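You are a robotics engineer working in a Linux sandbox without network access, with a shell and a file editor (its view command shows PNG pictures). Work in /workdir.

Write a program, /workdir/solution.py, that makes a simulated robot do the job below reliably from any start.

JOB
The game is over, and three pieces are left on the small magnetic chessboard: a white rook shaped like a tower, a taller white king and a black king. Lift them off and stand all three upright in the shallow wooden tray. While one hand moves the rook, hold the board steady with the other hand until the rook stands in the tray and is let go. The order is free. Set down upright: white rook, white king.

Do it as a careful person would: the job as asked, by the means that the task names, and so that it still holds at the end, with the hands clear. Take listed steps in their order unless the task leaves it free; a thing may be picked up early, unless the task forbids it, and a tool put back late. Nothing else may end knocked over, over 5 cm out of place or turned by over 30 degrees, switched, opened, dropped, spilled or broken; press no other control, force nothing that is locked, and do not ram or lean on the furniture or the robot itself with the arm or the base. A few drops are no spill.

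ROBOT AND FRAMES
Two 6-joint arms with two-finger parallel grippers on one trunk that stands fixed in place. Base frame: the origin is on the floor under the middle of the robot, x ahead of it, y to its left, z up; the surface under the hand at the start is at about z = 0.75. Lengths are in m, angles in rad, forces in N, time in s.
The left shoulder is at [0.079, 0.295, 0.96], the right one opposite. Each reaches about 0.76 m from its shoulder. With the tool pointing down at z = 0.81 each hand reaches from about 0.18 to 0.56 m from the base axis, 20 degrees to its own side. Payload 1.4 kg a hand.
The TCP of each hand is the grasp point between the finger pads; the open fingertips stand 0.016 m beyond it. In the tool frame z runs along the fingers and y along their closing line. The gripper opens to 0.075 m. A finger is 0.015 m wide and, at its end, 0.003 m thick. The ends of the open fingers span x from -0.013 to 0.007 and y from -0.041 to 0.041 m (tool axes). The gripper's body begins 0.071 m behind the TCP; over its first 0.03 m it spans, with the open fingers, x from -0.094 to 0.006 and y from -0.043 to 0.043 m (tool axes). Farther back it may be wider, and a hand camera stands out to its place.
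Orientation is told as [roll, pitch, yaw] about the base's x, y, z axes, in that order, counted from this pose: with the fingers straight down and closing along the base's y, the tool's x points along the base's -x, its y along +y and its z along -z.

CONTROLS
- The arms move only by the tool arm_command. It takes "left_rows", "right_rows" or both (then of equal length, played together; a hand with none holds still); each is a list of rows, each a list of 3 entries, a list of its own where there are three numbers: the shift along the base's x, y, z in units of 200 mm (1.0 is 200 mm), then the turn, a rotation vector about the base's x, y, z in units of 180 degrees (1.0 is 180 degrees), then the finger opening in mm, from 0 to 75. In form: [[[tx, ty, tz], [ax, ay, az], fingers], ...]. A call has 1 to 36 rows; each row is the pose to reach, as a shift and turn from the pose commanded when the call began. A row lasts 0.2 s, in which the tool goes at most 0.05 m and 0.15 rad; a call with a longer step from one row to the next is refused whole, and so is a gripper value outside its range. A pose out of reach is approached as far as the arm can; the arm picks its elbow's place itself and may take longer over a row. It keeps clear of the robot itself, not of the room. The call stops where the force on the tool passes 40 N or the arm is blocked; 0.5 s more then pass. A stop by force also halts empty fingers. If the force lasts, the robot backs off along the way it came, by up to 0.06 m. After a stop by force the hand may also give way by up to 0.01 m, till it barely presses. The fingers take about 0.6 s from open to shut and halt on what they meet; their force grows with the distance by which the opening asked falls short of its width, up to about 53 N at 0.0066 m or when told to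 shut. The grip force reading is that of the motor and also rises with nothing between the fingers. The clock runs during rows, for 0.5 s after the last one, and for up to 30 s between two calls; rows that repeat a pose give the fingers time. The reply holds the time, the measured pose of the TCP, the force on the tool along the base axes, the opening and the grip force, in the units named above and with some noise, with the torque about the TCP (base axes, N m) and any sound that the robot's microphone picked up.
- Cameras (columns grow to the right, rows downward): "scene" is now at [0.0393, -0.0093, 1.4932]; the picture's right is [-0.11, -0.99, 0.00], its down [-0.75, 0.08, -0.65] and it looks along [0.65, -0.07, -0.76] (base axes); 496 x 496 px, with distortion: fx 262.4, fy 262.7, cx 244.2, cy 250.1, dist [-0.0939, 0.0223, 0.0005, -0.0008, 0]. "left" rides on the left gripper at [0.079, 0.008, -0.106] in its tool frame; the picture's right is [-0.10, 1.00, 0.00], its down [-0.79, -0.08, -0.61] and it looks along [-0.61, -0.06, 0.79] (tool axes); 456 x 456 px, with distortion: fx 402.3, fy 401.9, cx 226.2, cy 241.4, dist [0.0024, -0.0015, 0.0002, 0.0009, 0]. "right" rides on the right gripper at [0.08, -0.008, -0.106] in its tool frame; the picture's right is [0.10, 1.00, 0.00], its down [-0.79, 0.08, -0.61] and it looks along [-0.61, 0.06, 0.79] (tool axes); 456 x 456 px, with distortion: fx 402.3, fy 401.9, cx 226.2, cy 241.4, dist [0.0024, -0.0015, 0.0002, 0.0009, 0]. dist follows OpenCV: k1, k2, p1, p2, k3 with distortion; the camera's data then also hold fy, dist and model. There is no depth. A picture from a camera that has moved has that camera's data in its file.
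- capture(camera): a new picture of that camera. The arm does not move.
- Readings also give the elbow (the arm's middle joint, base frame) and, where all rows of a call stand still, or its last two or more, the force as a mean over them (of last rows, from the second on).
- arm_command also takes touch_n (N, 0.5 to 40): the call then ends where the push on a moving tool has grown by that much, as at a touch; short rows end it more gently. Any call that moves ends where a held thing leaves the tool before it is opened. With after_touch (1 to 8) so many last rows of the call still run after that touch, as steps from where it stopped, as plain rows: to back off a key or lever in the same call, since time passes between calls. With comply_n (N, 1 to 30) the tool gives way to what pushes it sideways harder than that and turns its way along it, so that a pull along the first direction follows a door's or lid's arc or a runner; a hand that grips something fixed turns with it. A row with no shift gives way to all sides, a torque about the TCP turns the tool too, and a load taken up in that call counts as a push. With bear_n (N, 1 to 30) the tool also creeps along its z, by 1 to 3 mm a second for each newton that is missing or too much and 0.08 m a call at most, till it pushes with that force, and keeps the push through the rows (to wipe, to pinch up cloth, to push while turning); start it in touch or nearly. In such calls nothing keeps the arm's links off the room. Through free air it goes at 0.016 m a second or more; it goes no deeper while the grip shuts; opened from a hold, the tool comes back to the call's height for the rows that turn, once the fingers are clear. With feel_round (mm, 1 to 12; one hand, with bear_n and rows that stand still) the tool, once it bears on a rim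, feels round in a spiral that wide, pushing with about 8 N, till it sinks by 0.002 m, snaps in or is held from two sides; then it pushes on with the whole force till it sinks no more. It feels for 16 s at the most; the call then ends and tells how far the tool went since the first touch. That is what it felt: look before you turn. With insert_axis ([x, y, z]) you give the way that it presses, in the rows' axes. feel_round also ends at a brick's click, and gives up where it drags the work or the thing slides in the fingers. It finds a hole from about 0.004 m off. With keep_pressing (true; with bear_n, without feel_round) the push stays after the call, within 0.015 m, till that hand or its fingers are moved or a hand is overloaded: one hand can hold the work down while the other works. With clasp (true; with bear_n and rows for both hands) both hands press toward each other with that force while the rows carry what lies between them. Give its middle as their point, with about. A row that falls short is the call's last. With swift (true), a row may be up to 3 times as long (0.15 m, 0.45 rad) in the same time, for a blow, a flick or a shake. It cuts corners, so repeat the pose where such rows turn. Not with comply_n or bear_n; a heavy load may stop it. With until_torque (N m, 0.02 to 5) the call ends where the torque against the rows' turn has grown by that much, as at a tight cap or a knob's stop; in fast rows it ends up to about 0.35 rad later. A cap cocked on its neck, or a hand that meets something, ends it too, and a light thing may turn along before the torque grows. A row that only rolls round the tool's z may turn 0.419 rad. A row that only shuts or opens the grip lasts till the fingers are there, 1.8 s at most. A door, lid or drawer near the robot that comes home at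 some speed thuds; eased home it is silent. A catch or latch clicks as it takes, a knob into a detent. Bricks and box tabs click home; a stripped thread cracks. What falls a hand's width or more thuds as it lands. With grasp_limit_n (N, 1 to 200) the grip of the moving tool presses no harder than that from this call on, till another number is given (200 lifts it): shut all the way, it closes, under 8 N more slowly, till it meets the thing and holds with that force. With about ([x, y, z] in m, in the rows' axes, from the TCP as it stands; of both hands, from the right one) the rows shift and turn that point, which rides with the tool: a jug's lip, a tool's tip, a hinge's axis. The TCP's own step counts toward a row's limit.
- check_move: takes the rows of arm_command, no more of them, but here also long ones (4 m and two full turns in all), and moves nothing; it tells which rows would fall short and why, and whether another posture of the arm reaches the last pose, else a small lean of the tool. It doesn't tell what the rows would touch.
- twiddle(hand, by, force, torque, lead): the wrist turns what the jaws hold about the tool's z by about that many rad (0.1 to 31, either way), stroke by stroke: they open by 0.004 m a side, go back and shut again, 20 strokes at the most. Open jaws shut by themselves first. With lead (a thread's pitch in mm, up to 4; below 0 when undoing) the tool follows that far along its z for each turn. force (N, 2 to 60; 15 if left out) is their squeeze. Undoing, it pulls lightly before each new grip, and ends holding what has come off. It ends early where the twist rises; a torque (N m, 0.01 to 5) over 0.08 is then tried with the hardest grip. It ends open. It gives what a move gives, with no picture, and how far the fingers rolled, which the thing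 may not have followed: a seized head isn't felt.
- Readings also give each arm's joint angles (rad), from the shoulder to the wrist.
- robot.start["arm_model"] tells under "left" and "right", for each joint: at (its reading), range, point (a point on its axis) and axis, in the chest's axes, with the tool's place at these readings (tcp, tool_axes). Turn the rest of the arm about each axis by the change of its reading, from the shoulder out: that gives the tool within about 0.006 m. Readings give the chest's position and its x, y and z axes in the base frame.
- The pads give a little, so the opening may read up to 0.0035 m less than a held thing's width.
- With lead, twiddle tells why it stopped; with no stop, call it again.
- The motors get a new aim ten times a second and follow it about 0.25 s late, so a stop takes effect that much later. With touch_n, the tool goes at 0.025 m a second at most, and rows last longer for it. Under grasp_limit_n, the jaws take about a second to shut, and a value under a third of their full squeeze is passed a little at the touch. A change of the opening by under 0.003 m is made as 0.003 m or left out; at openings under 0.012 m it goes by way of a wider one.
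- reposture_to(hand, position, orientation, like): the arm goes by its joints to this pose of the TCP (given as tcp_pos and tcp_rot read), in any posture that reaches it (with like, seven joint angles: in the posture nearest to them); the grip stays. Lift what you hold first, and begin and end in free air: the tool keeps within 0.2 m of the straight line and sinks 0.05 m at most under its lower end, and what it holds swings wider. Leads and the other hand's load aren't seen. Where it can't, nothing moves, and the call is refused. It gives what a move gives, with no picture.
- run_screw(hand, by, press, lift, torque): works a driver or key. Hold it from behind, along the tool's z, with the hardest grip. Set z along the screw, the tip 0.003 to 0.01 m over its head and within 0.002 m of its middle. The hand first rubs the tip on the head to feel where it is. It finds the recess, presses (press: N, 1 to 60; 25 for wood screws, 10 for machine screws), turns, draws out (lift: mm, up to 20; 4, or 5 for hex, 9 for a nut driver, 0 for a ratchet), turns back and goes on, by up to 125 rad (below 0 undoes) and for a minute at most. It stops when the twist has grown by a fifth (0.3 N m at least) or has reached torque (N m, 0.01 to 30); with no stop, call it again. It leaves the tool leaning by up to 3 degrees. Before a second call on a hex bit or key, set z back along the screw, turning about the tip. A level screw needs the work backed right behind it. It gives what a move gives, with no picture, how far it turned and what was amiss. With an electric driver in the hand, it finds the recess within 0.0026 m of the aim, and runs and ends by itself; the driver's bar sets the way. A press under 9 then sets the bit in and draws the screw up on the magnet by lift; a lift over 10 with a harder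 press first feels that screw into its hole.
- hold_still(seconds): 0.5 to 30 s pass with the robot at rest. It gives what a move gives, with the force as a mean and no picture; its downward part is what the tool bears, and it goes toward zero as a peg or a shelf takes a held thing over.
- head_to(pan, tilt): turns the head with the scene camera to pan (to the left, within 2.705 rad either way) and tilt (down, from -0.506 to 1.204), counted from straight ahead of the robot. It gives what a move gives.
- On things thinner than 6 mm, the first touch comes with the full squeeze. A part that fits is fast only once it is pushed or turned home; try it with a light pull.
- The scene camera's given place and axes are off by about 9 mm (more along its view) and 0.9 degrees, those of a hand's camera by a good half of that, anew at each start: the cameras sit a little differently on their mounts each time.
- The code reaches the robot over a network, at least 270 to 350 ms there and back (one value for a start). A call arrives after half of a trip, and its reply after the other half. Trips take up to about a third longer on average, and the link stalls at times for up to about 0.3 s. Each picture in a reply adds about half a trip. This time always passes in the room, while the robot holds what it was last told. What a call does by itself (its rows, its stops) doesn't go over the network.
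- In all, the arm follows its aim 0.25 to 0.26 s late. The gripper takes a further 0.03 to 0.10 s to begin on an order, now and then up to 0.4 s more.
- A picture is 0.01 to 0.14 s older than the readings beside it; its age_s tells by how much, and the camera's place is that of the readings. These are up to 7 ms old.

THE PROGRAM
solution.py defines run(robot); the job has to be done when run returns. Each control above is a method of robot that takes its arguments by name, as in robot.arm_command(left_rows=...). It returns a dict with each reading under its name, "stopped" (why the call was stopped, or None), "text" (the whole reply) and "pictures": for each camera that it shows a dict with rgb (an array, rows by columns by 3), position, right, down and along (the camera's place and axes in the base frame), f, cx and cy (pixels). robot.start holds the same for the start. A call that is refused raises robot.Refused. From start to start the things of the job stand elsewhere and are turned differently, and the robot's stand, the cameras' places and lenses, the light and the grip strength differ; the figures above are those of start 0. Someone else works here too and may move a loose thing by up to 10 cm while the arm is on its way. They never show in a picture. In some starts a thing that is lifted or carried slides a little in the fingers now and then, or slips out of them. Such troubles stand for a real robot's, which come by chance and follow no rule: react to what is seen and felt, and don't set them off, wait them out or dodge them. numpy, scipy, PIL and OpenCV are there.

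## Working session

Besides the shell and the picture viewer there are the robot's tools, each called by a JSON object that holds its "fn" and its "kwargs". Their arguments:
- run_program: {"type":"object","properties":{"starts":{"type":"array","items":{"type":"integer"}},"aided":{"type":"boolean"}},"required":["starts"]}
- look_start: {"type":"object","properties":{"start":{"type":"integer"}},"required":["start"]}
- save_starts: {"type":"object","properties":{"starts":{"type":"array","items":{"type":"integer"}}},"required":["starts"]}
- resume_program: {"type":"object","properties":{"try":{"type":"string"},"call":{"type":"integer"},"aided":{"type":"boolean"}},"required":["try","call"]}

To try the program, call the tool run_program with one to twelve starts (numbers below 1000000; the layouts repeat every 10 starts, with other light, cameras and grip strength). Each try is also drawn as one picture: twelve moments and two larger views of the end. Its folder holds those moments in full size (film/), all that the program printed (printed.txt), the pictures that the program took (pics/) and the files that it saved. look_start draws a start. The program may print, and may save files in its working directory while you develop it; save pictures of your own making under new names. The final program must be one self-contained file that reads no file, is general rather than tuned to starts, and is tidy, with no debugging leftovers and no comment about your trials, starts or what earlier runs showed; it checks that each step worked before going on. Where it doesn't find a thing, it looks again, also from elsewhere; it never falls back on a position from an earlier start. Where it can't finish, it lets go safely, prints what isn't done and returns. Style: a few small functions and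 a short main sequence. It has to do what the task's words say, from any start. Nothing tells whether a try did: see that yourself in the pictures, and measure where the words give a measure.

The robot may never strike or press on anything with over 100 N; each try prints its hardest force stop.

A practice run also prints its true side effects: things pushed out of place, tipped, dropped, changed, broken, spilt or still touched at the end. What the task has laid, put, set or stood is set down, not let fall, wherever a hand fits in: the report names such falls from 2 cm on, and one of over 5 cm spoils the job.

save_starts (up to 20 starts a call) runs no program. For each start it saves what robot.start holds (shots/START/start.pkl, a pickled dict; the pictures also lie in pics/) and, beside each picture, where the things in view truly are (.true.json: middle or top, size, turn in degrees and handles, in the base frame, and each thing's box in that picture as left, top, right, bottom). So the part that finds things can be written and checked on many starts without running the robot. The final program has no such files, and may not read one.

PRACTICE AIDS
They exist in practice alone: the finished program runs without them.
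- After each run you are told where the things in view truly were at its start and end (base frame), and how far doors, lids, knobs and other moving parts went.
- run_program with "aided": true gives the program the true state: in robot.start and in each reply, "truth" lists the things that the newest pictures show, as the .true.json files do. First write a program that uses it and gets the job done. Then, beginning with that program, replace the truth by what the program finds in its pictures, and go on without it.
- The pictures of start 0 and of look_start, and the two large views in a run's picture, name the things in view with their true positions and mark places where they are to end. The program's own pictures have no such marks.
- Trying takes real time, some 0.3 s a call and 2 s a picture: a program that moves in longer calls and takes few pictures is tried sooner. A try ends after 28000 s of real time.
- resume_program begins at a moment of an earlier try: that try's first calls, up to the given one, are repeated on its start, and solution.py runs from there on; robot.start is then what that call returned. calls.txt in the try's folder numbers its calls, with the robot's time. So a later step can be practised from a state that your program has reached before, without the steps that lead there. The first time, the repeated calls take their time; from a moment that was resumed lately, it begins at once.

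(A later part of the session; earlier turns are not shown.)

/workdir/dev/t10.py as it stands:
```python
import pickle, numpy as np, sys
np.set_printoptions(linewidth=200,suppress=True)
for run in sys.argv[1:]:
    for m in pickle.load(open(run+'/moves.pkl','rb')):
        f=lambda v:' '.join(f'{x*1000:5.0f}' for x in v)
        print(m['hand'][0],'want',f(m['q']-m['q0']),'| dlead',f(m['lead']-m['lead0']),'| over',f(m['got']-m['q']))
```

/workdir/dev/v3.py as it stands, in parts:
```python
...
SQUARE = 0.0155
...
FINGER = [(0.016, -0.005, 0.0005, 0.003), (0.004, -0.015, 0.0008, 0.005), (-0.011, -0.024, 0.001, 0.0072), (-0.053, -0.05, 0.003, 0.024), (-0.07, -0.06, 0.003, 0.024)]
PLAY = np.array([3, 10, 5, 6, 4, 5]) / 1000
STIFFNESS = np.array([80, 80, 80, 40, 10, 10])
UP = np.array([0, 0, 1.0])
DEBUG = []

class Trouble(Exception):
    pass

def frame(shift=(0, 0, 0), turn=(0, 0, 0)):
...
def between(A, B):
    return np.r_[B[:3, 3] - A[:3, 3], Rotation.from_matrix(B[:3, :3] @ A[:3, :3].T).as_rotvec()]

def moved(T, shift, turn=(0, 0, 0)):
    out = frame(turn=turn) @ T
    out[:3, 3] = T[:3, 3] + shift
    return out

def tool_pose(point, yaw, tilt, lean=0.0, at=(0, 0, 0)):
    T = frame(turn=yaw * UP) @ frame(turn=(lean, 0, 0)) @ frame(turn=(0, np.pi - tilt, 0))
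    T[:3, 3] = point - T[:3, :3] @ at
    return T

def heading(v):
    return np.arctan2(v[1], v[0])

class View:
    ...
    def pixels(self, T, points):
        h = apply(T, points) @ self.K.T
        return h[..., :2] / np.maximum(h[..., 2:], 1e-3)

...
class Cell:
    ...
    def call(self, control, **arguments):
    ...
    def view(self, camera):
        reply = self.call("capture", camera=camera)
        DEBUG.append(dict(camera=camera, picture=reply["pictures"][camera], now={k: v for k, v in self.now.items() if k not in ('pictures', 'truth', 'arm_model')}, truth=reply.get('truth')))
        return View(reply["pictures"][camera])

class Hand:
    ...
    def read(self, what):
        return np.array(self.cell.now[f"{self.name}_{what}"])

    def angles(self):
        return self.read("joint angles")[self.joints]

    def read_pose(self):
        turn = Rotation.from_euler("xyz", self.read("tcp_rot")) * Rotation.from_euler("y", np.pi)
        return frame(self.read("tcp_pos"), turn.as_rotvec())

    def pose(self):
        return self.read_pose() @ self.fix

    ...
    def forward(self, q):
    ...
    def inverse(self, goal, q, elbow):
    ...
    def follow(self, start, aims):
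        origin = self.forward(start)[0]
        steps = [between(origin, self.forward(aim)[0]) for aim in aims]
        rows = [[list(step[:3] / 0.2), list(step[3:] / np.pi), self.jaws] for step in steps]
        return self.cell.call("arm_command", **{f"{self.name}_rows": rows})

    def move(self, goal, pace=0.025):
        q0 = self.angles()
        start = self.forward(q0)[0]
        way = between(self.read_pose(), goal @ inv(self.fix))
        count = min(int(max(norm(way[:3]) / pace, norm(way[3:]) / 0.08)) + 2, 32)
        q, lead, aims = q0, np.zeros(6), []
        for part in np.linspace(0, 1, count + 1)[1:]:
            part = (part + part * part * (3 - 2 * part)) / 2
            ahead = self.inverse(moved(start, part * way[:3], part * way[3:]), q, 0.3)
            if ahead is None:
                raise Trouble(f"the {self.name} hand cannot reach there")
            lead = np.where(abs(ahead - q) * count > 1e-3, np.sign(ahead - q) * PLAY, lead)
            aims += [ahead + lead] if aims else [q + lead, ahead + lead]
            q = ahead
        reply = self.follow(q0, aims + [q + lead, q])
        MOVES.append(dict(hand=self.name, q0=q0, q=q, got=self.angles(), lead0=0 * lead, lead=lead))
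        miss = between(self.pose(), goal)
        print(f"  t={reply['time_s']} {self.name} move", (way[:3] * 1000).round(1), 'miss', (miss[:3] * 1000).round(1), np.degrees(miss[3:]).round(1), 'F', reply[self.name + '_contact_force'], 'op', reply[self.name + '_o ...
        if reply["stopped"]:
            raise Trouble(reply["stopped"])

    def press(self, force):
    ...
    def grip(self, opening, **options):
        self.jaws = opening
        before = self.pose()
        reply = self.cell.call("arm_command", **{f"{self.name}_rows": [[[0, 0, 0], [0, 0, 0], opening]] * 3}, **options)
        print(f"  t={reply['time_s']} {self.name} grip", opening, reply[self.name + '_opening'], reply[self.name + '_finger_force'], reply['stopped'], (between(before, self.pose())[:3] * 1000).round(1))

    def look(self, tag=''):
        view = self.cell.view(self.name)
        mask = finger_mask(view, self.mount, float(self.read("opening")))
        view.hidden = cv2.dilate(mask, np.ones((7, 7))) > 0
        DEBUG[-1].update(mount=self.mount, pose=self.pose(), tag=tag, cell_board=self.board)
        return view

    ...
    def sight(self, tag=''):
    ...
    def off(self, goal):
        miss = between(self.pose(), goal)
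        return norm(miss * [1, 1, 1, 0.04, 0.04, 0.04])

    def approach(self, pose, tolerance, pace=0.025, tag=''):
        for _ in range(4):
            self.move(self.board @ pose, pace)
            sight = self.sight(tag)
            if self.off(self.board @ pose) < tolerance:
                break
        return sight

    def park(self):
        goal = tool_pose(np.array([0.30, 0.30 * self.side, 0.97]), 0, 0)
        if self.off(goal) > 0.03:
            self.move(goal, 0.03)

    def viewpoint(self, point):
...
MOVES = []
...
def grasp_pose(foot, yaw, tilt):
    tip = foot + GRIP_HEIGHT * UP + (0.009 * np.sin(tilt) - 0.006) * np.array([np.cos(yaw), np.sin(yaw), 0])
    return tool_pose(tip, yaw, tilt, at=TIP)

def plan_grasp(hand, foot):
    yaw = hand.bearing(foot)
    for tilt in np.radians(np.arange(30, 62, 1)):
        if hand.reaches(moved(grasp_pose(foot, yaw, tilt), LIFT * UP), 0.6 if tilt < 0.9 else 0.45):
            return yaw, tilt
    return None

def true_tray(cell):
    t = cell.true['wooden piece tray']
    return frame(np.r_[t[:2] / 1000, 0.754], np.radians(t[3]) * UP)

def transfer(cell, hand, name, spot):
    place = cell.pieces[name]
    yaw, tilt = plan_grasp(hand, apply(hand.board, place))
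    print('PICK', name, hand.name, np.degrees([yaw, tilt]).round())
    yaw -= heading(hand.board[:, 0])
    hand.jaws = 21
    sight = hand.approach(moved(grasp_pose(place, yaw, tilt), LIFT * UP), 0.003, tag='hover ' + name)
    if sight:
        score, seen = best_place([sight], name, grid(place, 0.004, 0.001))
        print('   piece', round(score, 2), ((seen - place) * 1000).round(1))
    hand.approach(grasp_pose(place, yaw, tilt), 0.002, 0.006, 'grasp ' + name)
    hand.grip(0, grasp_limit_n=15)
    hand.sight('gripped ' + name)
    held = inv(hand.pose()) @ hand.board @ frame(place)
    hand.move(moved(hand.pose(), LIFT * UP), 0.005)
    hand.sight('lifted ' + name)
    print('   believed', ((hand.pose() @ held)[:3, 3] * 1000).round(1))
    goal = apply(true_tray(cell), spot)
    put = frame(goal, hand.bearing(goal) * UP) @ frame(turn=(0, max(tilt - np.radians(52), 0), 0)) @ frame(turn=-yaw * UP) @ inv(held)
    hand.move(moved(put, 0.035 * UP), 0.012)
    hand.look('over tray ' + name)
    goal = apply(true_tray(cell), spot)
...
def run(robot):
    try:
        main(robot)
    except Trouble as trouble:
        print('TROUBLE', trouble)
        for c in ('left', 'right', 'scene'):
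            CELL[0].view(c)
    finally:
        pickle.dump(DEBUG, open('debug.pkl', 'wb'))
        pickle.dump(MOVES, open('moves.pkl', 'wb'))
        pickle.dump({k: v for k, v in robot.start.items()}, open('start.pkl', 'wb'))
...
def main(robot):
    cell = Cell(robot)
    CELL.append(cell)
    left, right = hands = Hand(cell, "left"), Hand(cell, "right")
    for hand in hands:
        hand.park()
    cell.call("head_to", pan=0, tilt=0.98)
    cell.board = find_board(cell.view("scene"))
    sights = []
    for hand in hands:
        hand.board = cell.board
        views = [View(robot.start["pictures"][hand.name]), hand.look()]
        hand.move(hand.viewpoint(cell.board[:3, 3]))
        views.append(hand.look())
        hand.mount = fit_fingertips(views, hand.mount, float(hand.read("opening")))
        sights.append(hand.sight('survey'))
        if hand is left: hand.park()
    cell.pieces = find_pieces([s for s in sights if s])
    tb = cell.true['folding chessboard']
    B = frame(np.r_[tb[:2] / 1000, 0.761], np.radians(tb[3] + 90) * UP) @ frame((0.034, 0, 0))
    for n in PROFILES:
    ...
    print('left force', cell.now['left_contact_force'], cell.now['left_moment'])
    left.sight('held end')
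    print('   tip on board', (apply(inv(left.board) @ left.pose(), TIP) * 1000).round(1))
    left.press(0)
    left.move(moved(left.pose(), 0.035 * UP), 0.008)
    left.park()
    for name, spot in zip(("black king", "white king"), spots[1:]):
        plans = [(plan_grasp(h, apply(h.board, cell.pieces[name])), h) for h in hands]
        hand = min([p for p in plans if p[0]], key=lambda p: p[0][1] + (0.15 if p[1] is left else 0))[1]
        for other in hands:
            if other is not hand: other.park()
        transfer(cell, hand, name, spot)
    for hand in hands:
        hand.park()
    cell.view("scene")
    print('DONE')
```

```bash
cd /workdir; python3 dev/t10.py runs/010_start1 | tail -7; echo;  python3 dev/t10.py runs/010_start3 | tail -32; grep -n "recount\|no sight\|WRONG\|pieces" runs/010_start*/printed.txt | cut -c1-220
```

```text
l want    -2    49    27   -74    -2     4 | dlead    -3    10     5    -6    -4     5 | over     2     6   -13     6    -2     1
r want    48   822 -1031   -57    16    56 | dlead     3    10    -5     6     4     5 | over    -4    -8    -0     6     0    -4
r want     1    47   -74    28    11     4 | dlead     3    10    -5     6     4     5 | over    -0   -23    36   -26    -6    -2
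r want    -0    22   -35    24     6     2 | dlead     0    10    -5     6     4     5 | over     0    16   -28    14     1     3
r want    -0   -27    44   -22    -2    -2 | dlead     0   -10     5    -6    -4    -5 | over     0     8    22    -7     2    -3
r want    -1    37    -1   -55    -2     4 | dlead    -3    10    -5    -6    -4     5 | over    -0   -32    38   -27    -3    -1
r want    -1    37   -47    29     5     0 | dlead     0    10    -5     6     4     0 | over     1    16   -21    13     4    -0

r want    -0   -35   -42    77    -0    -0 | dlead     0   -10    -5     6     0     0 | over     0    10    10    -8    -2     0
r want   144  -435   813  -396   -11   -11 | dlead     3   -10     5    -6     4     5 | over    -1    -1    -4     6    -1     1
r want     1    42    21   -60     2    -1 | dlead     3    10     5    -6     4    -5 | over     1   -14     5    -5    -0    -3
r want    -1    58     3   -48    -0     2 | dlead    -3    10    -5    -6     0     5 | over     1    -8    -1    -1     2     4
r want    -0   -83   -25   108    -0    -0 | dlead     0   -10    -5     6     0     0 | over     0    19     7    -1    -2     0
l want     0   -48   -46    94     0     0 | dlead     0   -10    -5     6     0     0 | over    -0    16    14     0     2    -0
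l want  -287 -1140   996   800   104  -303 | dlead    -3   -10     5     6     4    -5 | over     6    -1   -27    24    -3     1
r want  -178   518  -932   228    -2     3 | dlead    -3    10    -5     6     4     5 | over     1    -9   -15     2    -2     2
r want    -7    12     8    -1     2    -2 | dlead    -3    10     5    -6     4    -5 | over     2    15    -3     8     2    -3
r want    -2    -6   -11     1    -1     2 | dlead    -3   -10    -5     6     0     5 | over    -1    -5     9    -5     1     1
r want     1    45    18   -66     1    -0 | dlead     3    10     5    -6     0     0 | over    -1    -1   -13     5    -3    -2
r want     1    -1    17    -7     3     1 | dlead     3   -10     5    -6     4     5 | over    -1    -6    16    -5     1     3
r want     2     9   -21     8     2    -0 | dlead     3    10    -5     6     4     0 | over    -1     3    -1    -1    -4     0
r want     0   -45   -20    65     0     0 | dlead     0   -10    -5     6     0     0 | over     2    -2    31   -14    -0    -0
r want   172  -671  1261  -552     2     2 | dlead     3   -10     5    -6     4     5 | over    -3    -6   -10    14     1    -1
r want     2    57    19   -77    -1    -0 | dlead     3    10     5    -6    -4     0 | over    -2   -12     9    -3     1     0
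r want     1    67    -8   -49    -3    -1 | dlead     0    10    -5    -6    -4    -5 | over     1    -4     3    -7     3    -2
r want    -0  -105   -10   115    -0    -0 | dlead     0   -10    -5     6     0     0 | over     0    15    -4     4     0     0
r want  -133   717 -1357   516    -1    -0 | dlead    -3    10    -5     6     4     5 | over     4    44   -67    53    -3     2
r want    -7   -48   142   -62     3     0 | dlead    -3   -10     5    -6     4     0 | over     2   -47    41   -40     4    -2
r want    -1    45  -101    39    -4     1 | dlead    -3    10    -5     6    -4     0 | over    -4    23   -25    21    -3    -1
r want     4    -8    -9    -2     3     1 | dlead     3   -10    -5    -6     4     0 | over    -3   -18    20   -14     1     1
r want     4    75   -25   -39    -1    -1 | dlead     3    10    -5    -6    -4    -5 | over     0     7    11   -13     2     1
r want     1    -2   -18    19    -3    -0 | dlead     0   -10    -5     6    -4     0 | over    -1    -1   -12     7    -2     0
r want     2     3     9    -8     3     1 | dlead     3    10     5    -6     4     0 | over    -1    33   -61    38    -1    -1
r want     1   -31    57   -36     4     1 | dlead     3   -10     5    -6     4     5 | over     1   -14    14   -12     1     4
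r want    -0   -55     1    54    -0    -0 | dlead     0   -10    -5     6     0     0 | over     0    12   -19    21    -2    -2
r want   116  -788  1466  -570    -0    -0 | dlead     3   -10     5    -6     4     5 | over     1     2    -6     5     0    -3
r want    -1    53    13   -66    -2     3 | dlead     0    10     5    -6    -4     5 | over     3   -11    -1    10     2     2
r want    -1    70     3   -70    -0    -0 | dlead    -3    10     5    -6     0     0 | over     1    -7     4   -16     0     0
r want    -0  -113   -10   123    -0    -0 | dlead     0   -10    -5     6     0     0 | over     0    13     5     3     0    -2
r want  -591  -586  -133  1632    -5    -6 | dlead    -3    10    -5     6     4    -5 | over     8    -2    -9     7    -5    11
runs/010_start1/printed.txt:11:[fit 75/109][recount] 1 1[fit 99/111]   sight left dz -7.1 [1.2 1.9] board [ 9.1 13.7] 0.6
runs/010_start1/printed.txt:16:pieces {'black king': (np.float64(0.23), array([ -8. , -54.4])), 'white rook': (np.float32(0.91), array([-54. , -53.6])), 'white king': (np.float32(0.9), array([ -6.8, -23.2]))} [np.float32
runs/010_start1/printed.txt:45:[fit 40/59][recount] 0 2[fit 47/72]   sight right dz -1.6 [ 0.3 -0.9] board [-3.1 26.9] 0.7
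runs/010_start3/printed.txt:11:[fit 75/108][recount] 0 -2[fit 98/112]   sight left dz -4.3 [2.8 0.8] board [ -6.2 -17.7] 2.0
runs/010_start3/printed.txt:15:[fit 75/112][recount] -1 -1[fit 96/112]   sight right dz 2.6 [ 1.  -1.8] board [ -3.5 -14. ] 0.1
runs/010_start3/printed.txt:16:pieces {'black king': (np.float64(0.28), array([ -7.6, -54.4])), 'white rook': (np.float32(0.94), array([-54. , -53.6])), 'white king': (np.float32(1.04), array([ -7.6, -23.2]))} [np.float3
runs/010_start3/printed.txt:96:[fit 56/94][recount] -1 -1[fit 63/77]   sight right dz 26.6 [ 1.5 -3.1] board [-9. -7.] -0.3
runs/010_start3/printed.txt:98:[fit 63/95][recount] 1 1[fit 87/101]   sight right dz -26.4 [-1.5  3.1] board [9.5 5.4] 0.0
runs/010_start3/printed.txt:105:   no sight
runs/010_start3/printed.txt:109:[fit 24/102]   no sight
runs/010_start4/printed.txt:16:pieces {'black king': (np.float64(0.26), array([ -7.6, -54.4])), 'white king': (np.float32(1.07), array([ -7.2, -23.2])), 'white rook': (np.float32(0.45), array([-54.4, -54. ]))} [np.float3
runs/010_start4/printed.txt:41:[fit 21/35][fit 21/35]   no sight
```

```bash
cd /workdir; python3 - <<'E'
s=open('dev/v3.py').read()
s+='''
def run(robot):
    cell=Cell(robot); h=Hand(cell,'right'); L=[]
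    goal=tool_pose(np.array([0.30,-0.30,0.97]),0,0)
    cell.call('reposture_to',hand='right',position=[0.30,-0.30,0.97],orientation=[0,0,0])
    cmd=[goal]
    def go(T,tag,n=None,**kw):
        w=between(cmd[0],T); n=n or int(max(norm(w[:3])/0.025,norm(w[3:])/0.08))+1
        rows=[[list(w[:3]*k/n/.2),list(w[3:]*k/n/np.pi),kw.get('op',21)] for k in list(range(1,n+1))+[n]]
        r=cell.call('arm_command',right_rows=rows); cmd[0]=T
        L.append(dict(tag=tag,cmd=T,q=h.angles(),pose=h.read_pose(),text=r['text']))
    L.append(dict(tag='park',cmd=goal,q=h.angles(),pose=h.read_pose(),text=cell.now['text']))
    for R in (0.702,0.66):
        base=grasp_pose(np.array([0.06+R*np.cos(.3),-0.3+R*np.sin(.3),0.84]),0.3,np.radians(55))
        rad=np.array([np.cos(.3),np.sin(.3),0])
        go(moved(base,-0.008*rad),'arrive')
        go(cmd[0],'still'); go(cmd[0],'still')
        for k in (-6,-4,-2,0,0,-2,-4,-6,-8,-8): go(moved(base,k*0.001*rad),f'rad {k}')
        b=moved(base,-0.004*rad)
        for k in (0,-5,-10,-15,-20,-25,-30,-30,-25,-20,-15,-10,-5,0,5,5,0,-5,-10,-15,-20): go(moved(b,k*0.001*UP),f'z {k}')
        go(cmd[0],'grip',op=5); go(cmd[0],'grip',op=21); go(cmd[0],'still',n=10)
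    pickle.dump(L,open('exp.pkl','wb'))
'''
open('solution.py','w').write(s)
E
cat > dev/t12.py <<'E'
import pickle, numpy as np, sys
sys.path.insert(0,'dev')
from v3 import *
class R: start=pickle.load(open(f'shots/{sys.argv[2]}/start.pkl','rb'))
cell=Cell(R); h=Hand(cell,'right')
prev=None
f=lambda v:' '.join(f'{x*1000:5.0f}' for x in v)
for r in pickle.load(open(sys.argv[1]+'/exp.pkl','rb')):
    qc=h.inverse(r['cmd'],r['q'],0.2)
    e=between(r['cmd'],r['pose'])
    print(f"{r['tag']:8s} q3 {r['q'][2]:.2f} dcmd",f(qc[1:4]-prev[1:4]) if prev is not None else '','| cmd-q',f((qc-r['q'])[1:4]),'| rad,z',((e[:3]@[np.cos(.3),np.sin(.3),0])*1000).round(1),(e[2]*1000).round(1), 'OUT' if 'reach' in r['text'] else '')
    prev=qc
E
```

```text
(no output)
```

{"fn": "run_program", "kwargs": {"starts": [1], "aided": true}}

```text
start 1: the program ran to its end; ended at 105 s after 75 calls; force stops 0; side effects: none; picture: runs/011_start1/film.png
truly, at the start (base frame, m): white rook middle [0.646, 0.096, 0.77], turned -98.0 degrees; folding chessboard middle [0.666, 0.15, 0.755], turned -90.0 degrees; piece tray top [0.478, -0.063, 0.754], turned -158.0 degrees; black king middle [0.692, 0.096, 0.773], turned -90.0 degrees; white king middle [0.692, 0.127, 0.773], turned -90.0 degrees; wooden piece tray middle [0.478, -0.063, 0.757], turned -158.0 degrees; clock lever middle [0.608, -0.27, 0.8], turned to 3.5 degrees (shut -4.0, open 4.0); chess clock middle [0.595, -0.27, 0.773], turned -90.0 degrees; white jack plug middle [0.665, -0.214, 0.754], turned 9.0 degrees; white serial lead middle [0.687, -0.128, 0.755]
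truly, at the end (base frame, m): white rook middle [0.646, 0.096, 0.77], turned -98.0 degrees; folding chessboard middle [0.666, 0.15, 0.755], turned -90.0 degrees; piece tray top [0.478, -0.063, 0.754], turned -158.0 degrees; black king middle [0.692, 0.096, 0.773], turned -90.0 degrees; white king middle [0.692, 0.127, 0.773], turned -90.0 degrees; white serial lead middle [0.687, -0.128, 0.755]; beige serial lead middle [0.758, -0.084, 0.754]; grey serial plug middle [0.756, -0.048, 0.766], turned -47.0 degrees; yellow gender changer middle [0.787, -0.02, 0.766], turned -47.0 degrees; relay board middle [0.823, -0.058, 0.758], turned -110.0 degrees; clock lever middle [0.608, -0.27, 0.8], turned to 3.5 degrees (shut -4.0, open 4.0); serial link tester middle [0.762, -0.249, 0.763], turned -90.0 degrees; chess clock middle [0.595, -0.27, 0.773], turned -90.0 degrees; motor driver rack middle [0.87, -0.121, 0.825], turned -109.0 degrees; green wire middle [0.854, -0.018, 0.807]; beige serial plug middle [0.811, 0.008, 0.761], turned -90.0 degrees
truly, parts that move: clock lever turns from -4 (shut) to 4 (open) degrees: 3.5 at the start, 3.5 to 3.5 on the way, 3.5 at the end; tester ping key slides from 0 (shut) to 2 (open) mm: -0 at the start, -0 to -0 on the way, -0 at the end
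```

```bash
cd /workdir; python3 dev/t12.py $(ls -d runs/*_start1 | tail -1) 1
```

```text
park     q3 1.81 dcmd  | cmd-q   -12     9     4 | rad,z 3.2 -0.8 
arrive   q3 0.73 dcmd  1126 -1075 -1011 | cmd-q     7    10   -11 | rad,z 0.7 6.6 
still    q3 0.73 dcmd     0    -0     0 | cmd-q     5    10   -11 | rad,z 0.7 6.1 
still    q3 0.73 dcmd     0     0     0 | cmd-q     5    10   -11 | rad,z 0.7 6.1 
rad -6   q3 0.70 dcmd    16   -32    16 | cmd-q     9     6    -6 | rad,z 0.9 7.1 
rad -4   q3 0.67 dcmd    17   -34    17 | cmd-q     9     3     1 | rad,z 1.5 7.2 
rad -2   q3 0.64 dcmd    19   -37    18 | cmd-q    10    -1     3 | rad,z 1.6 7.5 
rad 0    q3 0.60 dcmd    20   -41    20 | cmd-q    11    -0     1 | rad,z 1.3 7.6 
rad 0    q3 0.60 dcmd     0     0     0 | cmd-q    11    -0     1 | rad,z 1.3 7.6 
rad -2   q3 0.61 dcmd   -20    41   -20 | cmd-q    -7    29   -15 | rad,z 2.6 5.1 
rad -4   q3 0.66 dcmd   -19    37   -18 | cmd-q   -23    19   -13 | rad,z -0.9 -9.1 
rad -6   q3 0.70 dcmd   -17    34   -17 | cmd-q   -22    15   -15 | rad,z -1.5 -10.6 
rad -8   q3 0.73 dcmd   -16    32   -16 | cmd-q   -19    10    -9 | rad,z -1.7 -10.6 
rad -8   q3 0.74 dcmd    -0     0    -0 | cmd-q   -19     6    -9 | rad,z -2.2 -11.2 
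z 0      q3 0.68 dcmd    33   -66    33 | cmd-q    10    -7     2 | rad,z -0.1 3.9 
z -5     q3 0.68 dcmd     4    13   -16 | cmd-q    13     6    -8 | rad,z 1.3 8.9 
z -10    q3 0.70 dcmd     4    12   -16 | cmd-q    17    -2    -4 | rad,z 0.4 9.3 
z -15    q3 0.71 dcmd     5    11   -15 | cmd-q    15     5    -8 | rad,z 1.4 11.1 
z -20    q3 0.71 dcmd     5    10   -15 | cmd-q    14     9    -9 | rad,z 2.0 11.3 
z -25    q3 0.73 dcmd     6     9   -14 | cmd-q    18     2    -7 | rad,z 1.4 11.9 
z -30    q3 0.73 dcmd     6     8   -14 | cmd-q    15     8   -12 | rad,z 1.3 11.8 
z -30    q3 0.73 dcmd     0     0     0 | cmd-q    15     8   -12 | rad,z 1.4 11.6 
z -25    q3 0.73 dcmd    -6    -8    14 | cmd-q     9     0     0 | rad,z 1.3 6.4 
z -20    q3 0.73 dcmd    -6    -9    14 | cmd-q     3    -8     8 | rad,z 0.5 0.7 
z -15    q3 0.73 dcmd    -5   -10    15 | cmd-q    -2   -14     9 | rad,z -1.5 -5.9 
z -10    q3 0.71 dcmd    -5   -11    15 | cmd-q    -6    -8     7 | rad,z -1.2 -6.7 
z -5     q3 0.71 dcmd    -4   -12    16 | cmd-q   -10   -17     9 | rad,z -3.1 -13.1 
z 0      q3 0.68 dcmd    -4   -13    16 | cmd-q   -14    -7     8 | rad,z -1.5 -11.6 
z 5      q3 0.66 dcmd    -3   -14    17 | cmd-q   -17     2     0 | rad,z -1.2 -10.1 
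z 5      q3 0.66 dcmd    -0     0    -0 | cmd-q   -19     4    -2 | rad,z -1.2 -10.5 
z 0      q3 0.67 dcmd     3    14   -17 | cmd-q   -14    10    -6 | rad,z -0.5 -6.2 
z -5     q3 0.68 dcmd     4    13   -16 | cmd-q    -8     6    -5 | rad,z -0.5 -4.3 
z -10    q3 0.69 dcmd     4    12   -16 | cmd-q    -4    10   -11 | rad,z -0.1 -0.9 
z -15    q3 0.70 dcmd     5    10   -15 | cmd-q     0    12   -12 | rad,z 0.4 2.8 
z -20    q3 0.72 dcmd     5    10   -15 | cmd-q     6     4    -7 | rad,z 0.3 4.1 
grip     q3 0.72 dcmd    -0     0    -0 | cmd-q     3     6    -9 | rad,z 0.4 4.0 
grip     q3 0.72 dcmd     0    -0     0 | cmd-q     6     5    -9 | rad,z 0.4 4.2 
still    q3 0.72 dcmd     0     0     0 | cmd-q     6     5    -9 | rad,z 0.4 4.2 
arrive   q3 1.20 dcmd  -285   473  -188 | cmd-q   -15    -2     4 | rad,z -1.6 -9.2 
still    q3 1.20 dcmd     0     0     0 | cmd-q   -15    -2     4 | rad,z -1.7 -9.3 
still    q3 1.20 dcmd     0     0     0 | cmd-q   -15    -2     4 | rad,z -1.7 -9.3 
rad -6   q3 1.19 dcmd     9   -17     8 | cmd-q    -6   -16     9 | rad,z -3.2 -8.7 
rad -4   q3 1.18 dcmd     9   -17     8 | cmd-q     3   -17    13 | rad,z -1.6 -2.6 
rad -2   q3 1.16 dcmd     9   -17     8 | cmd-q    10   -17    12 | rad,z -1.0 2.2 
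rad 0    q3 1.15 dcmd     9   -18     8 | cmd-q    17   -19    15 | rad,z -0.5 5.4 
rad 0    q3 1.15 dcmd     0     0     0 | cmd-q    17   -19    15 | rad,z -0.5 5.4 
rad -2   q3 1.15 dcmd    -9    18    -8 | cmd-q     7    -1     7 | rad,z 1.4 5.4 
rad -4   q3 1.16 dcmd    -9    17    -8 | cmd-q     0    -0     1 | rad,z 0.4 -0.2 
rad -6   q3 1.17 dcmd    -9    17    -8 | cmd-q    -9     7    -5 | rad,z 0.1 -3.0 
rad -8   q3 1.19 dcmd    -9    17    -8 | cmd-q   -18     6    -3 | rad,z -1.0 -9.0 
rad -8   q3 1.19 dcmd     0     0     0 | cmd-q   -18     6    -3 | rad,z -1.1 -9.0 
z 0      q3 1.17 dcmd    18   -34    16 | cmd-q     0   -12     6 | rad,z -1.7 -3.6 
z -5     q3 1.17 dcmd     7     7   -14 | cmd-q     8    -5    -6 | rad,z -1.5 1.6 
z -10    q3 1.17 dcmd     8     6   -14 | cmd-q    11     1    -4 | rad,z 1.1 7.8 
z -15    q3 1.18 dcmd     8     6   -14 | cmd-q    17     0    -4 | rad,z 1.2 9.8 
z -20    q3 1.18 dcmd     8     5   -14 | cmd-q    15     3    -5 | rad,z 1.7 9.6 
z -25    q3 1.19 dcmd     8     5   -13 | cmd-q    15     4    -7 | rad,z 1.8 10.0 
z -30    q3 1.19 dcmd     9     4   -13 | cmd-q    14     3    -8 | rad,z 1.3 9.0 
z -30    q3 1.19 dcmd     0    -0     0 | cmd-q    14     1    -8 | rad,z 1.3 8.9 
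z -25    q3 1.19 dcmd    -9    -4    13 | cmd-q     6    -1     4 | rad,z 1.0 3.8 
z -20    q3 1.19 dcmd    -8    -5    13 | cmd-q    -3    -6     6 | rad,z -0.6 -2.9 
z -15    q3 1.19 dcmd    -8    -6    14 | cmd-q    -9   -10    12 | rad,z -1.8 -7.8 
z -10    q3 1.19 dcmd    -8    -6    14 | cmd-q   -17   -16    13 | rad,z -3.7 -14.7 
z -5     q3 1.18 dcmd    -8    -6    14 | cmd-q   -19   -15    12 | rad,z -4.0 -15.6 
z 0      q3 1.18 dcmd    -7    -7    14 | cmd-q   -18   -14    13 | rad,z -3.1 -14.5 
z 5      q3 1.17 dcmd    -7    -7    14 | cmd-q   -18   -13    11 | rad,z -3.0 -14.6 
z 5      q3 1.17 dcmd     0     0     0 | cmd-q   -18   -13    11 | rad,z -2.9 -14.4 
z 0      q3 1.17 dcmd     7     7   -14 | cmd-q   -11    -5    -2 | rad,z -2.6 -9.2 
z -5     q3 1.17 dcmd     7     7   -14 | cmd-q    -3     2    -8 | rad,z -1.1 -3.1 
z -10    q3 1.18 dcmd     8     6   -14 | cmd-q     4    -1    -2 | rad,z 0.1 2.1 
z -15    q3 1.18 dcmd     8     6   -14 | cmd-q    10     4    -8 | rad,z 0.9 7.2 
z -20    q3 1.18 dcmd     8     5   -14 | cmd-q    18     3    -5 | rad,z 1.9 12.0 
grip     q3 1.18 dcmd     0    -0     0 | cmd-q    13     4    -7 | rad,z 1.3 8.4 
grip     q3 1.18 dcmd    -0     0    -0 | cmd-q    13     4    -5 | rad,z 1.4 8.9 
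still    q3 1.18 dcmd     0    -0     0 | cmd-q    13     3    -5 | rad,z 1.4 8.9 
```

```bash
cd /workdir; sed -n '92,99p' runs/010_start3/printed.txt | cut -c1-170; cat > dev/t13.py <<'E'
import pickle, numpy as np, sys
sys.path.insert(0,'dev')
from v3 import *
ims=[]
def draw(d):
    v=View(d['picture']); im=v.rgb.astype(np.uint8)[...,::-1].copy()
    im=cv2.resize(im,None,fx=1.5,fy=1.5)
    if 'board' in d:
        for k in range(9):
            for a,b in (((k-4,-4,0),(k-4,4,0)),((-4,k-4,0),(4,k-4,0))):
                p=v.pixels(d['board'],np.array([a,b])*SQUARE)*1.5
                cv2.line(im,tuple(p[0].astype(int)),tuple(p[1].astype(int)),(0,255,0),1)
    return im[::-1,::-1]
D=pickle.load(open('runs/010_start3/debug.pkl','rb'))
sel=[d for d in D if d.get('tag')=='hover white king'][:2]
D=pickle.load(open('runs/010_start1/debug.pkl','rb'))
sel+=[d for d in D if d.get('tag','').startswith('grasp')][-1:]
print(sel[0]['truth'][0])
cv2.imwrite('pics/m.png',np.hstack([draw(d) for d in sel]))
E
python3 dev/t13.py
```

```text
   TRUTH black king [508.   9. 766. -81.   0.]
  t=128.6 right move [ 0.  0. 40.] miss [1.4 1.  7.3] [ 0.5 -0.7 -0.1] F [3.2, 2.0, -0.1] op 0.0175 
PICK white king right [27. 59.]
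  t=132.9 right move [188.4  15.    3.6] miss [ 4.1 -1.6 10.4] [ 0.6 -1.6 -0.3] F [-3.0, -1.3, 0.1] op 0.0206 
[fit 56/94][recount] -1 -1[fit 63/77]   sight right dz 26.6 [ 1.5 -3.1] board [-9. -7.] -0.3
  t=135.5 right move [ -5.9  -9.  -16.3] miss [ -4.   -2.7 -21.3] [-0.9  2.3  0.1] F [7.1, 3.8, -1.1] op 0.0206 
[fit 63/95][recount] 1 1[fit 87/101]   sight right dz -26.4 [-1.5  3.1] board [9.5 5.4] 0.0
  t=138.1 right move [5.6 2.8 5.2] miss [1.1 3.4 9.8] [ 0.4 -1.   0. ] F [1.3, 1.0, -1.3] op 0.0206 
{'name': 'folding chessboard', 'centre': [0.671, 0.047, 0.755], 'size': [0.139, 0.067, 0.011], 'yaw': -91.0, 'tilt': 0, 'foot_top_z': [0.75, 0.761]}
```

View /workdir/pics/m.png

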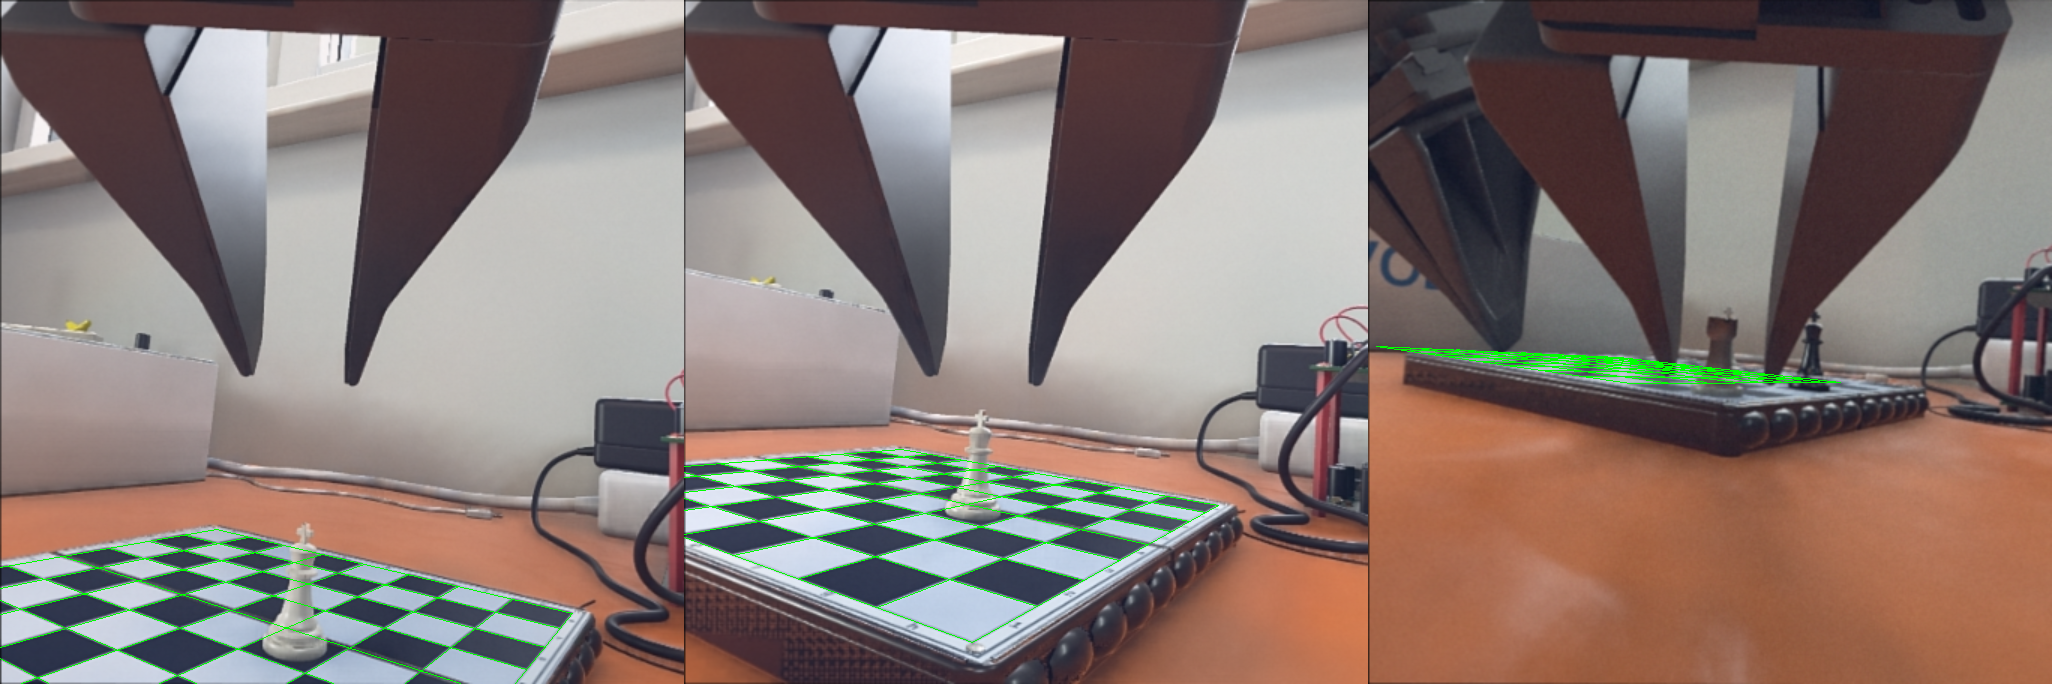

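```bash
cd /workdir; cat > dev/t14.py <<'E'
import pickle, numpy as np, sys
sys.path.insert(0,'dev')
from v3 import *
for run in sys.argv[1:]:
    class R: start=pickle.load(open(run+'/start.pkl','rb'))
    cell=Cell(R); H={n:Hand(cell,n) for n in ('left','right')}
    out=[]
    for d in pickle.load(open(run+'/debug.pkl','rb')):
        if d['camera']=='scene': continue
        h=H[d['camera']]; cell.now=d['now']
        e=between(h.read_pose(),View(d['picture']).pose@h.mount)
        out.append(round(float(norm(e[:3])*1000),1))
        if out[-1]>1.5: print(run,d.get('tag'),(e*1000).round(1),h.angles(),d['now']['time_s'])
    print(out)
E
python3 dev/t14.py runs/010_start1 runs/010_start3 runs/010_start4; sed -n '76,81p' runs/010_start3/calls.txt
```

```text
runs/010_start1 survey [-0.7  0.2 -2.5 -0.1  5.2 -0.7] [0.271 1.155 0.651 0.75  1.581 0.005] 14.0
runs/010_start1 grasp white rook [-1.9  1.2 -0.5 -0.1 -1.4  1.5] [0.585 1.496 0.4   0.311 1.564 0.012] 61.8
runs/010_start1 None [-2.   0.1 -1.8 -2.3  2.1  0.9] [0.585 1.496 0.4   0.311 1.564 0.012] 61.8
[0.2, 0.9, 2.7, 0.2, 1.0, 1.1, 0.5, 0.4, 0.5, 1.1, 0.7, 1.0, 1.0, 1.1, 2.3, 0.4, 2.7]
runs/010_start3 hover white king [  3.3   1.5   9.1  10.6 -18.8  -1. ] [0.473 1.484 0.379 0.311 1.569 0.002] 132.9
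runs/010_start3 grasp white king [-0.6 -0.4 -1.8 -1.   2.9 -2.4] [0.469 1.546 0.351 0.257 1.571 0.002] 149.3
[0.1, 0.5, 0.5, 0.2, 0.3, 0.3, 0.2, 0.2, 0.2, 0.9, 0.6, 0.7, 0.3, 0.5, 0.6, 0.8, 0.7, 0.8, 0.4, 1.2, 0.4, 1.1, 1.1, 0.9, 0.5, 0.8, 1.4, 1.2, 1.0, 1.3, 0.8, 0.3, 9.8, 1.3, 0.9, 0.7, 1.3, 0.4, 1.9, 0.8, 0.8, 0.6, 0.4, 0.7, 0.6, 0.5, 0.6]
[0.2, 0.5, 0.5, 0.1, 0.4, 0.5, 0.6, 0.6, 0.2, 0.6, 0.5, 0.6, 0.6, 1.4, 0.4, 0.8, 0.5, 0.6, 0.6, 0.6, 0.4, 0.7, 0.5, 0.8, 0.5, 0.4, 0.8, 0.2, 0.5, 0.6, 0.4, 0.4, 0.6, 0.5, 0.7, 0.7, 0.3, 0.3, 0.8, 0.7, 0.6, 0.3]
76 138.5 s capture
77 140.5 s arm_command
78 140.9 s capture
79 144.0 s arm_command
80 144.3 s capture
81 146.6 s arm_command
```

```bash
cd /workdir; python3 - <<'E'
s=open('dev/v3.py').read()
def rep(a,b,c=1):
    global s
    assert s.count(a)>=1,a
    s=s.replace(a,b)
rep("PLAY = np.array([3, 10, 5, 6, 4, 5]) / 1000","PLAY = np.array([3.5, 15.5, 9, 9.5, 4.5, 5.5]) / 1000")
rep("DEBUG = []\n","DEBUG = []\nimport builtins\ndef print(*a, **k):\n    with open('log.txt', 'a') as f: builtins.print(*a, **k, file=f)\n")
a=s.index("    def move(self, goal"); b=s.index("        MOVES.append")
s=s[:a]+'''    def move(self, goal, pace=0.025):
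        q0 = self.angles()
        start = self.forward(q0)[0]
        way = between(self.read_pose(), goal @ inv(self.fix))
        path = [q0]
        for part in np.linspace(0, 1, 21)[1:]:
            path.append(self.inverse(moved(start, part * way[:3], part * way[3:]), path[-1], 0.3))
            if path[-1] is None:
                raise Trouble(f"the {self.name} hand cannot reach there")
        effort = np.maximum(abs(np.diff(path, axis=0)).max(1) / min(0.08, 6 * pace), norm(way[:3]) / pace / 20 + 1e-6)
        effort = np.r_[0, effort.cumsum()]
        parts = np.linspace(0, 1, min(int(effort[-1]) + 3, 32))
        parts = 0.3 * parts + 0.7 * parts ** 2 * (3 - 2 * parts)
        path = np.column_stack([np.interp(parts * effort[-1], effort, joint) for joint in np.transpose(path)])
        lead, aims = np.zeros(6), []
        for q, ahead in zip(path, path[1:]):
            lead = np.where(abs(ahead - q) * len(path) > 1.5e-3, np.sign(ahead - q) * PLAY, lead)
            aims += [ahead + lead] if aims else [q + lead, ahead + lead]
        q = path[-1]
        reply = self.follow(q0, aims + [q + lead, q + lead, q])
'''+s[b:]
rep("    hand.approach(grasp_pose(place, yaw, tilt), 0.002, 0.006, 'grasp ' + name)\n","""    for _ in range(3):
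        hand.move(hand.board @ grasp_pose(place, yaw, tilt), 0.006)
        if hand.off(hand.board @ grasp_pose(place, yaw, tilt)) < 0.0028: break
    hand.look('grasp ' + name)
""")
rep("hand.sight('gripped ' + name)","hand.look('gripped ' + name)")
rep("0.6 if tilt < 0.9 else 0.45)","np.interp(np.degrees(tilt), (45, 58), (0.9, 0.5)))")
rep("(0.15 if p[1] is left else 0)","(0.06 if p[1] is left else 0)")
rep("    hand.jaws = 21\n","    hand.jaws = 21\n    yaw0 = yaw + heading(hand.board[:, 0])\n")
rep("LIFT * UP), 0.003, tag='hover '","LIFT * UP), 0.004, tag='hover '")
rep("    hand.grip(0, grasp_limit_n=15)\n","    hand.grip(0, grasp_limit_n=15)\n    if hand.read('opening') < 0.002: raise Trouble('empty')\n")
rep("""        for c in ('left', 'right', 'scene'):""","""        builtins.print('TROUBLE', trouble)
        for c in ('left', 'right', 'scene'):""")
rep("    cell.view(\"scene\")\n    print('DONE')","""    cell.view("scene")
    for hand in hands[1:]:
        hand.jaws = 75
        hand.move(hand.viewpoint(true_tray(cell)[:3, 3])); hand.look('check tray')
        hand.park()
    print('DONE')""")
open('dev/v4.py','w').write(s)
E
cp dev/v4.py solution.py; python3 -c "import solution"
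```

```text
(no output)
```

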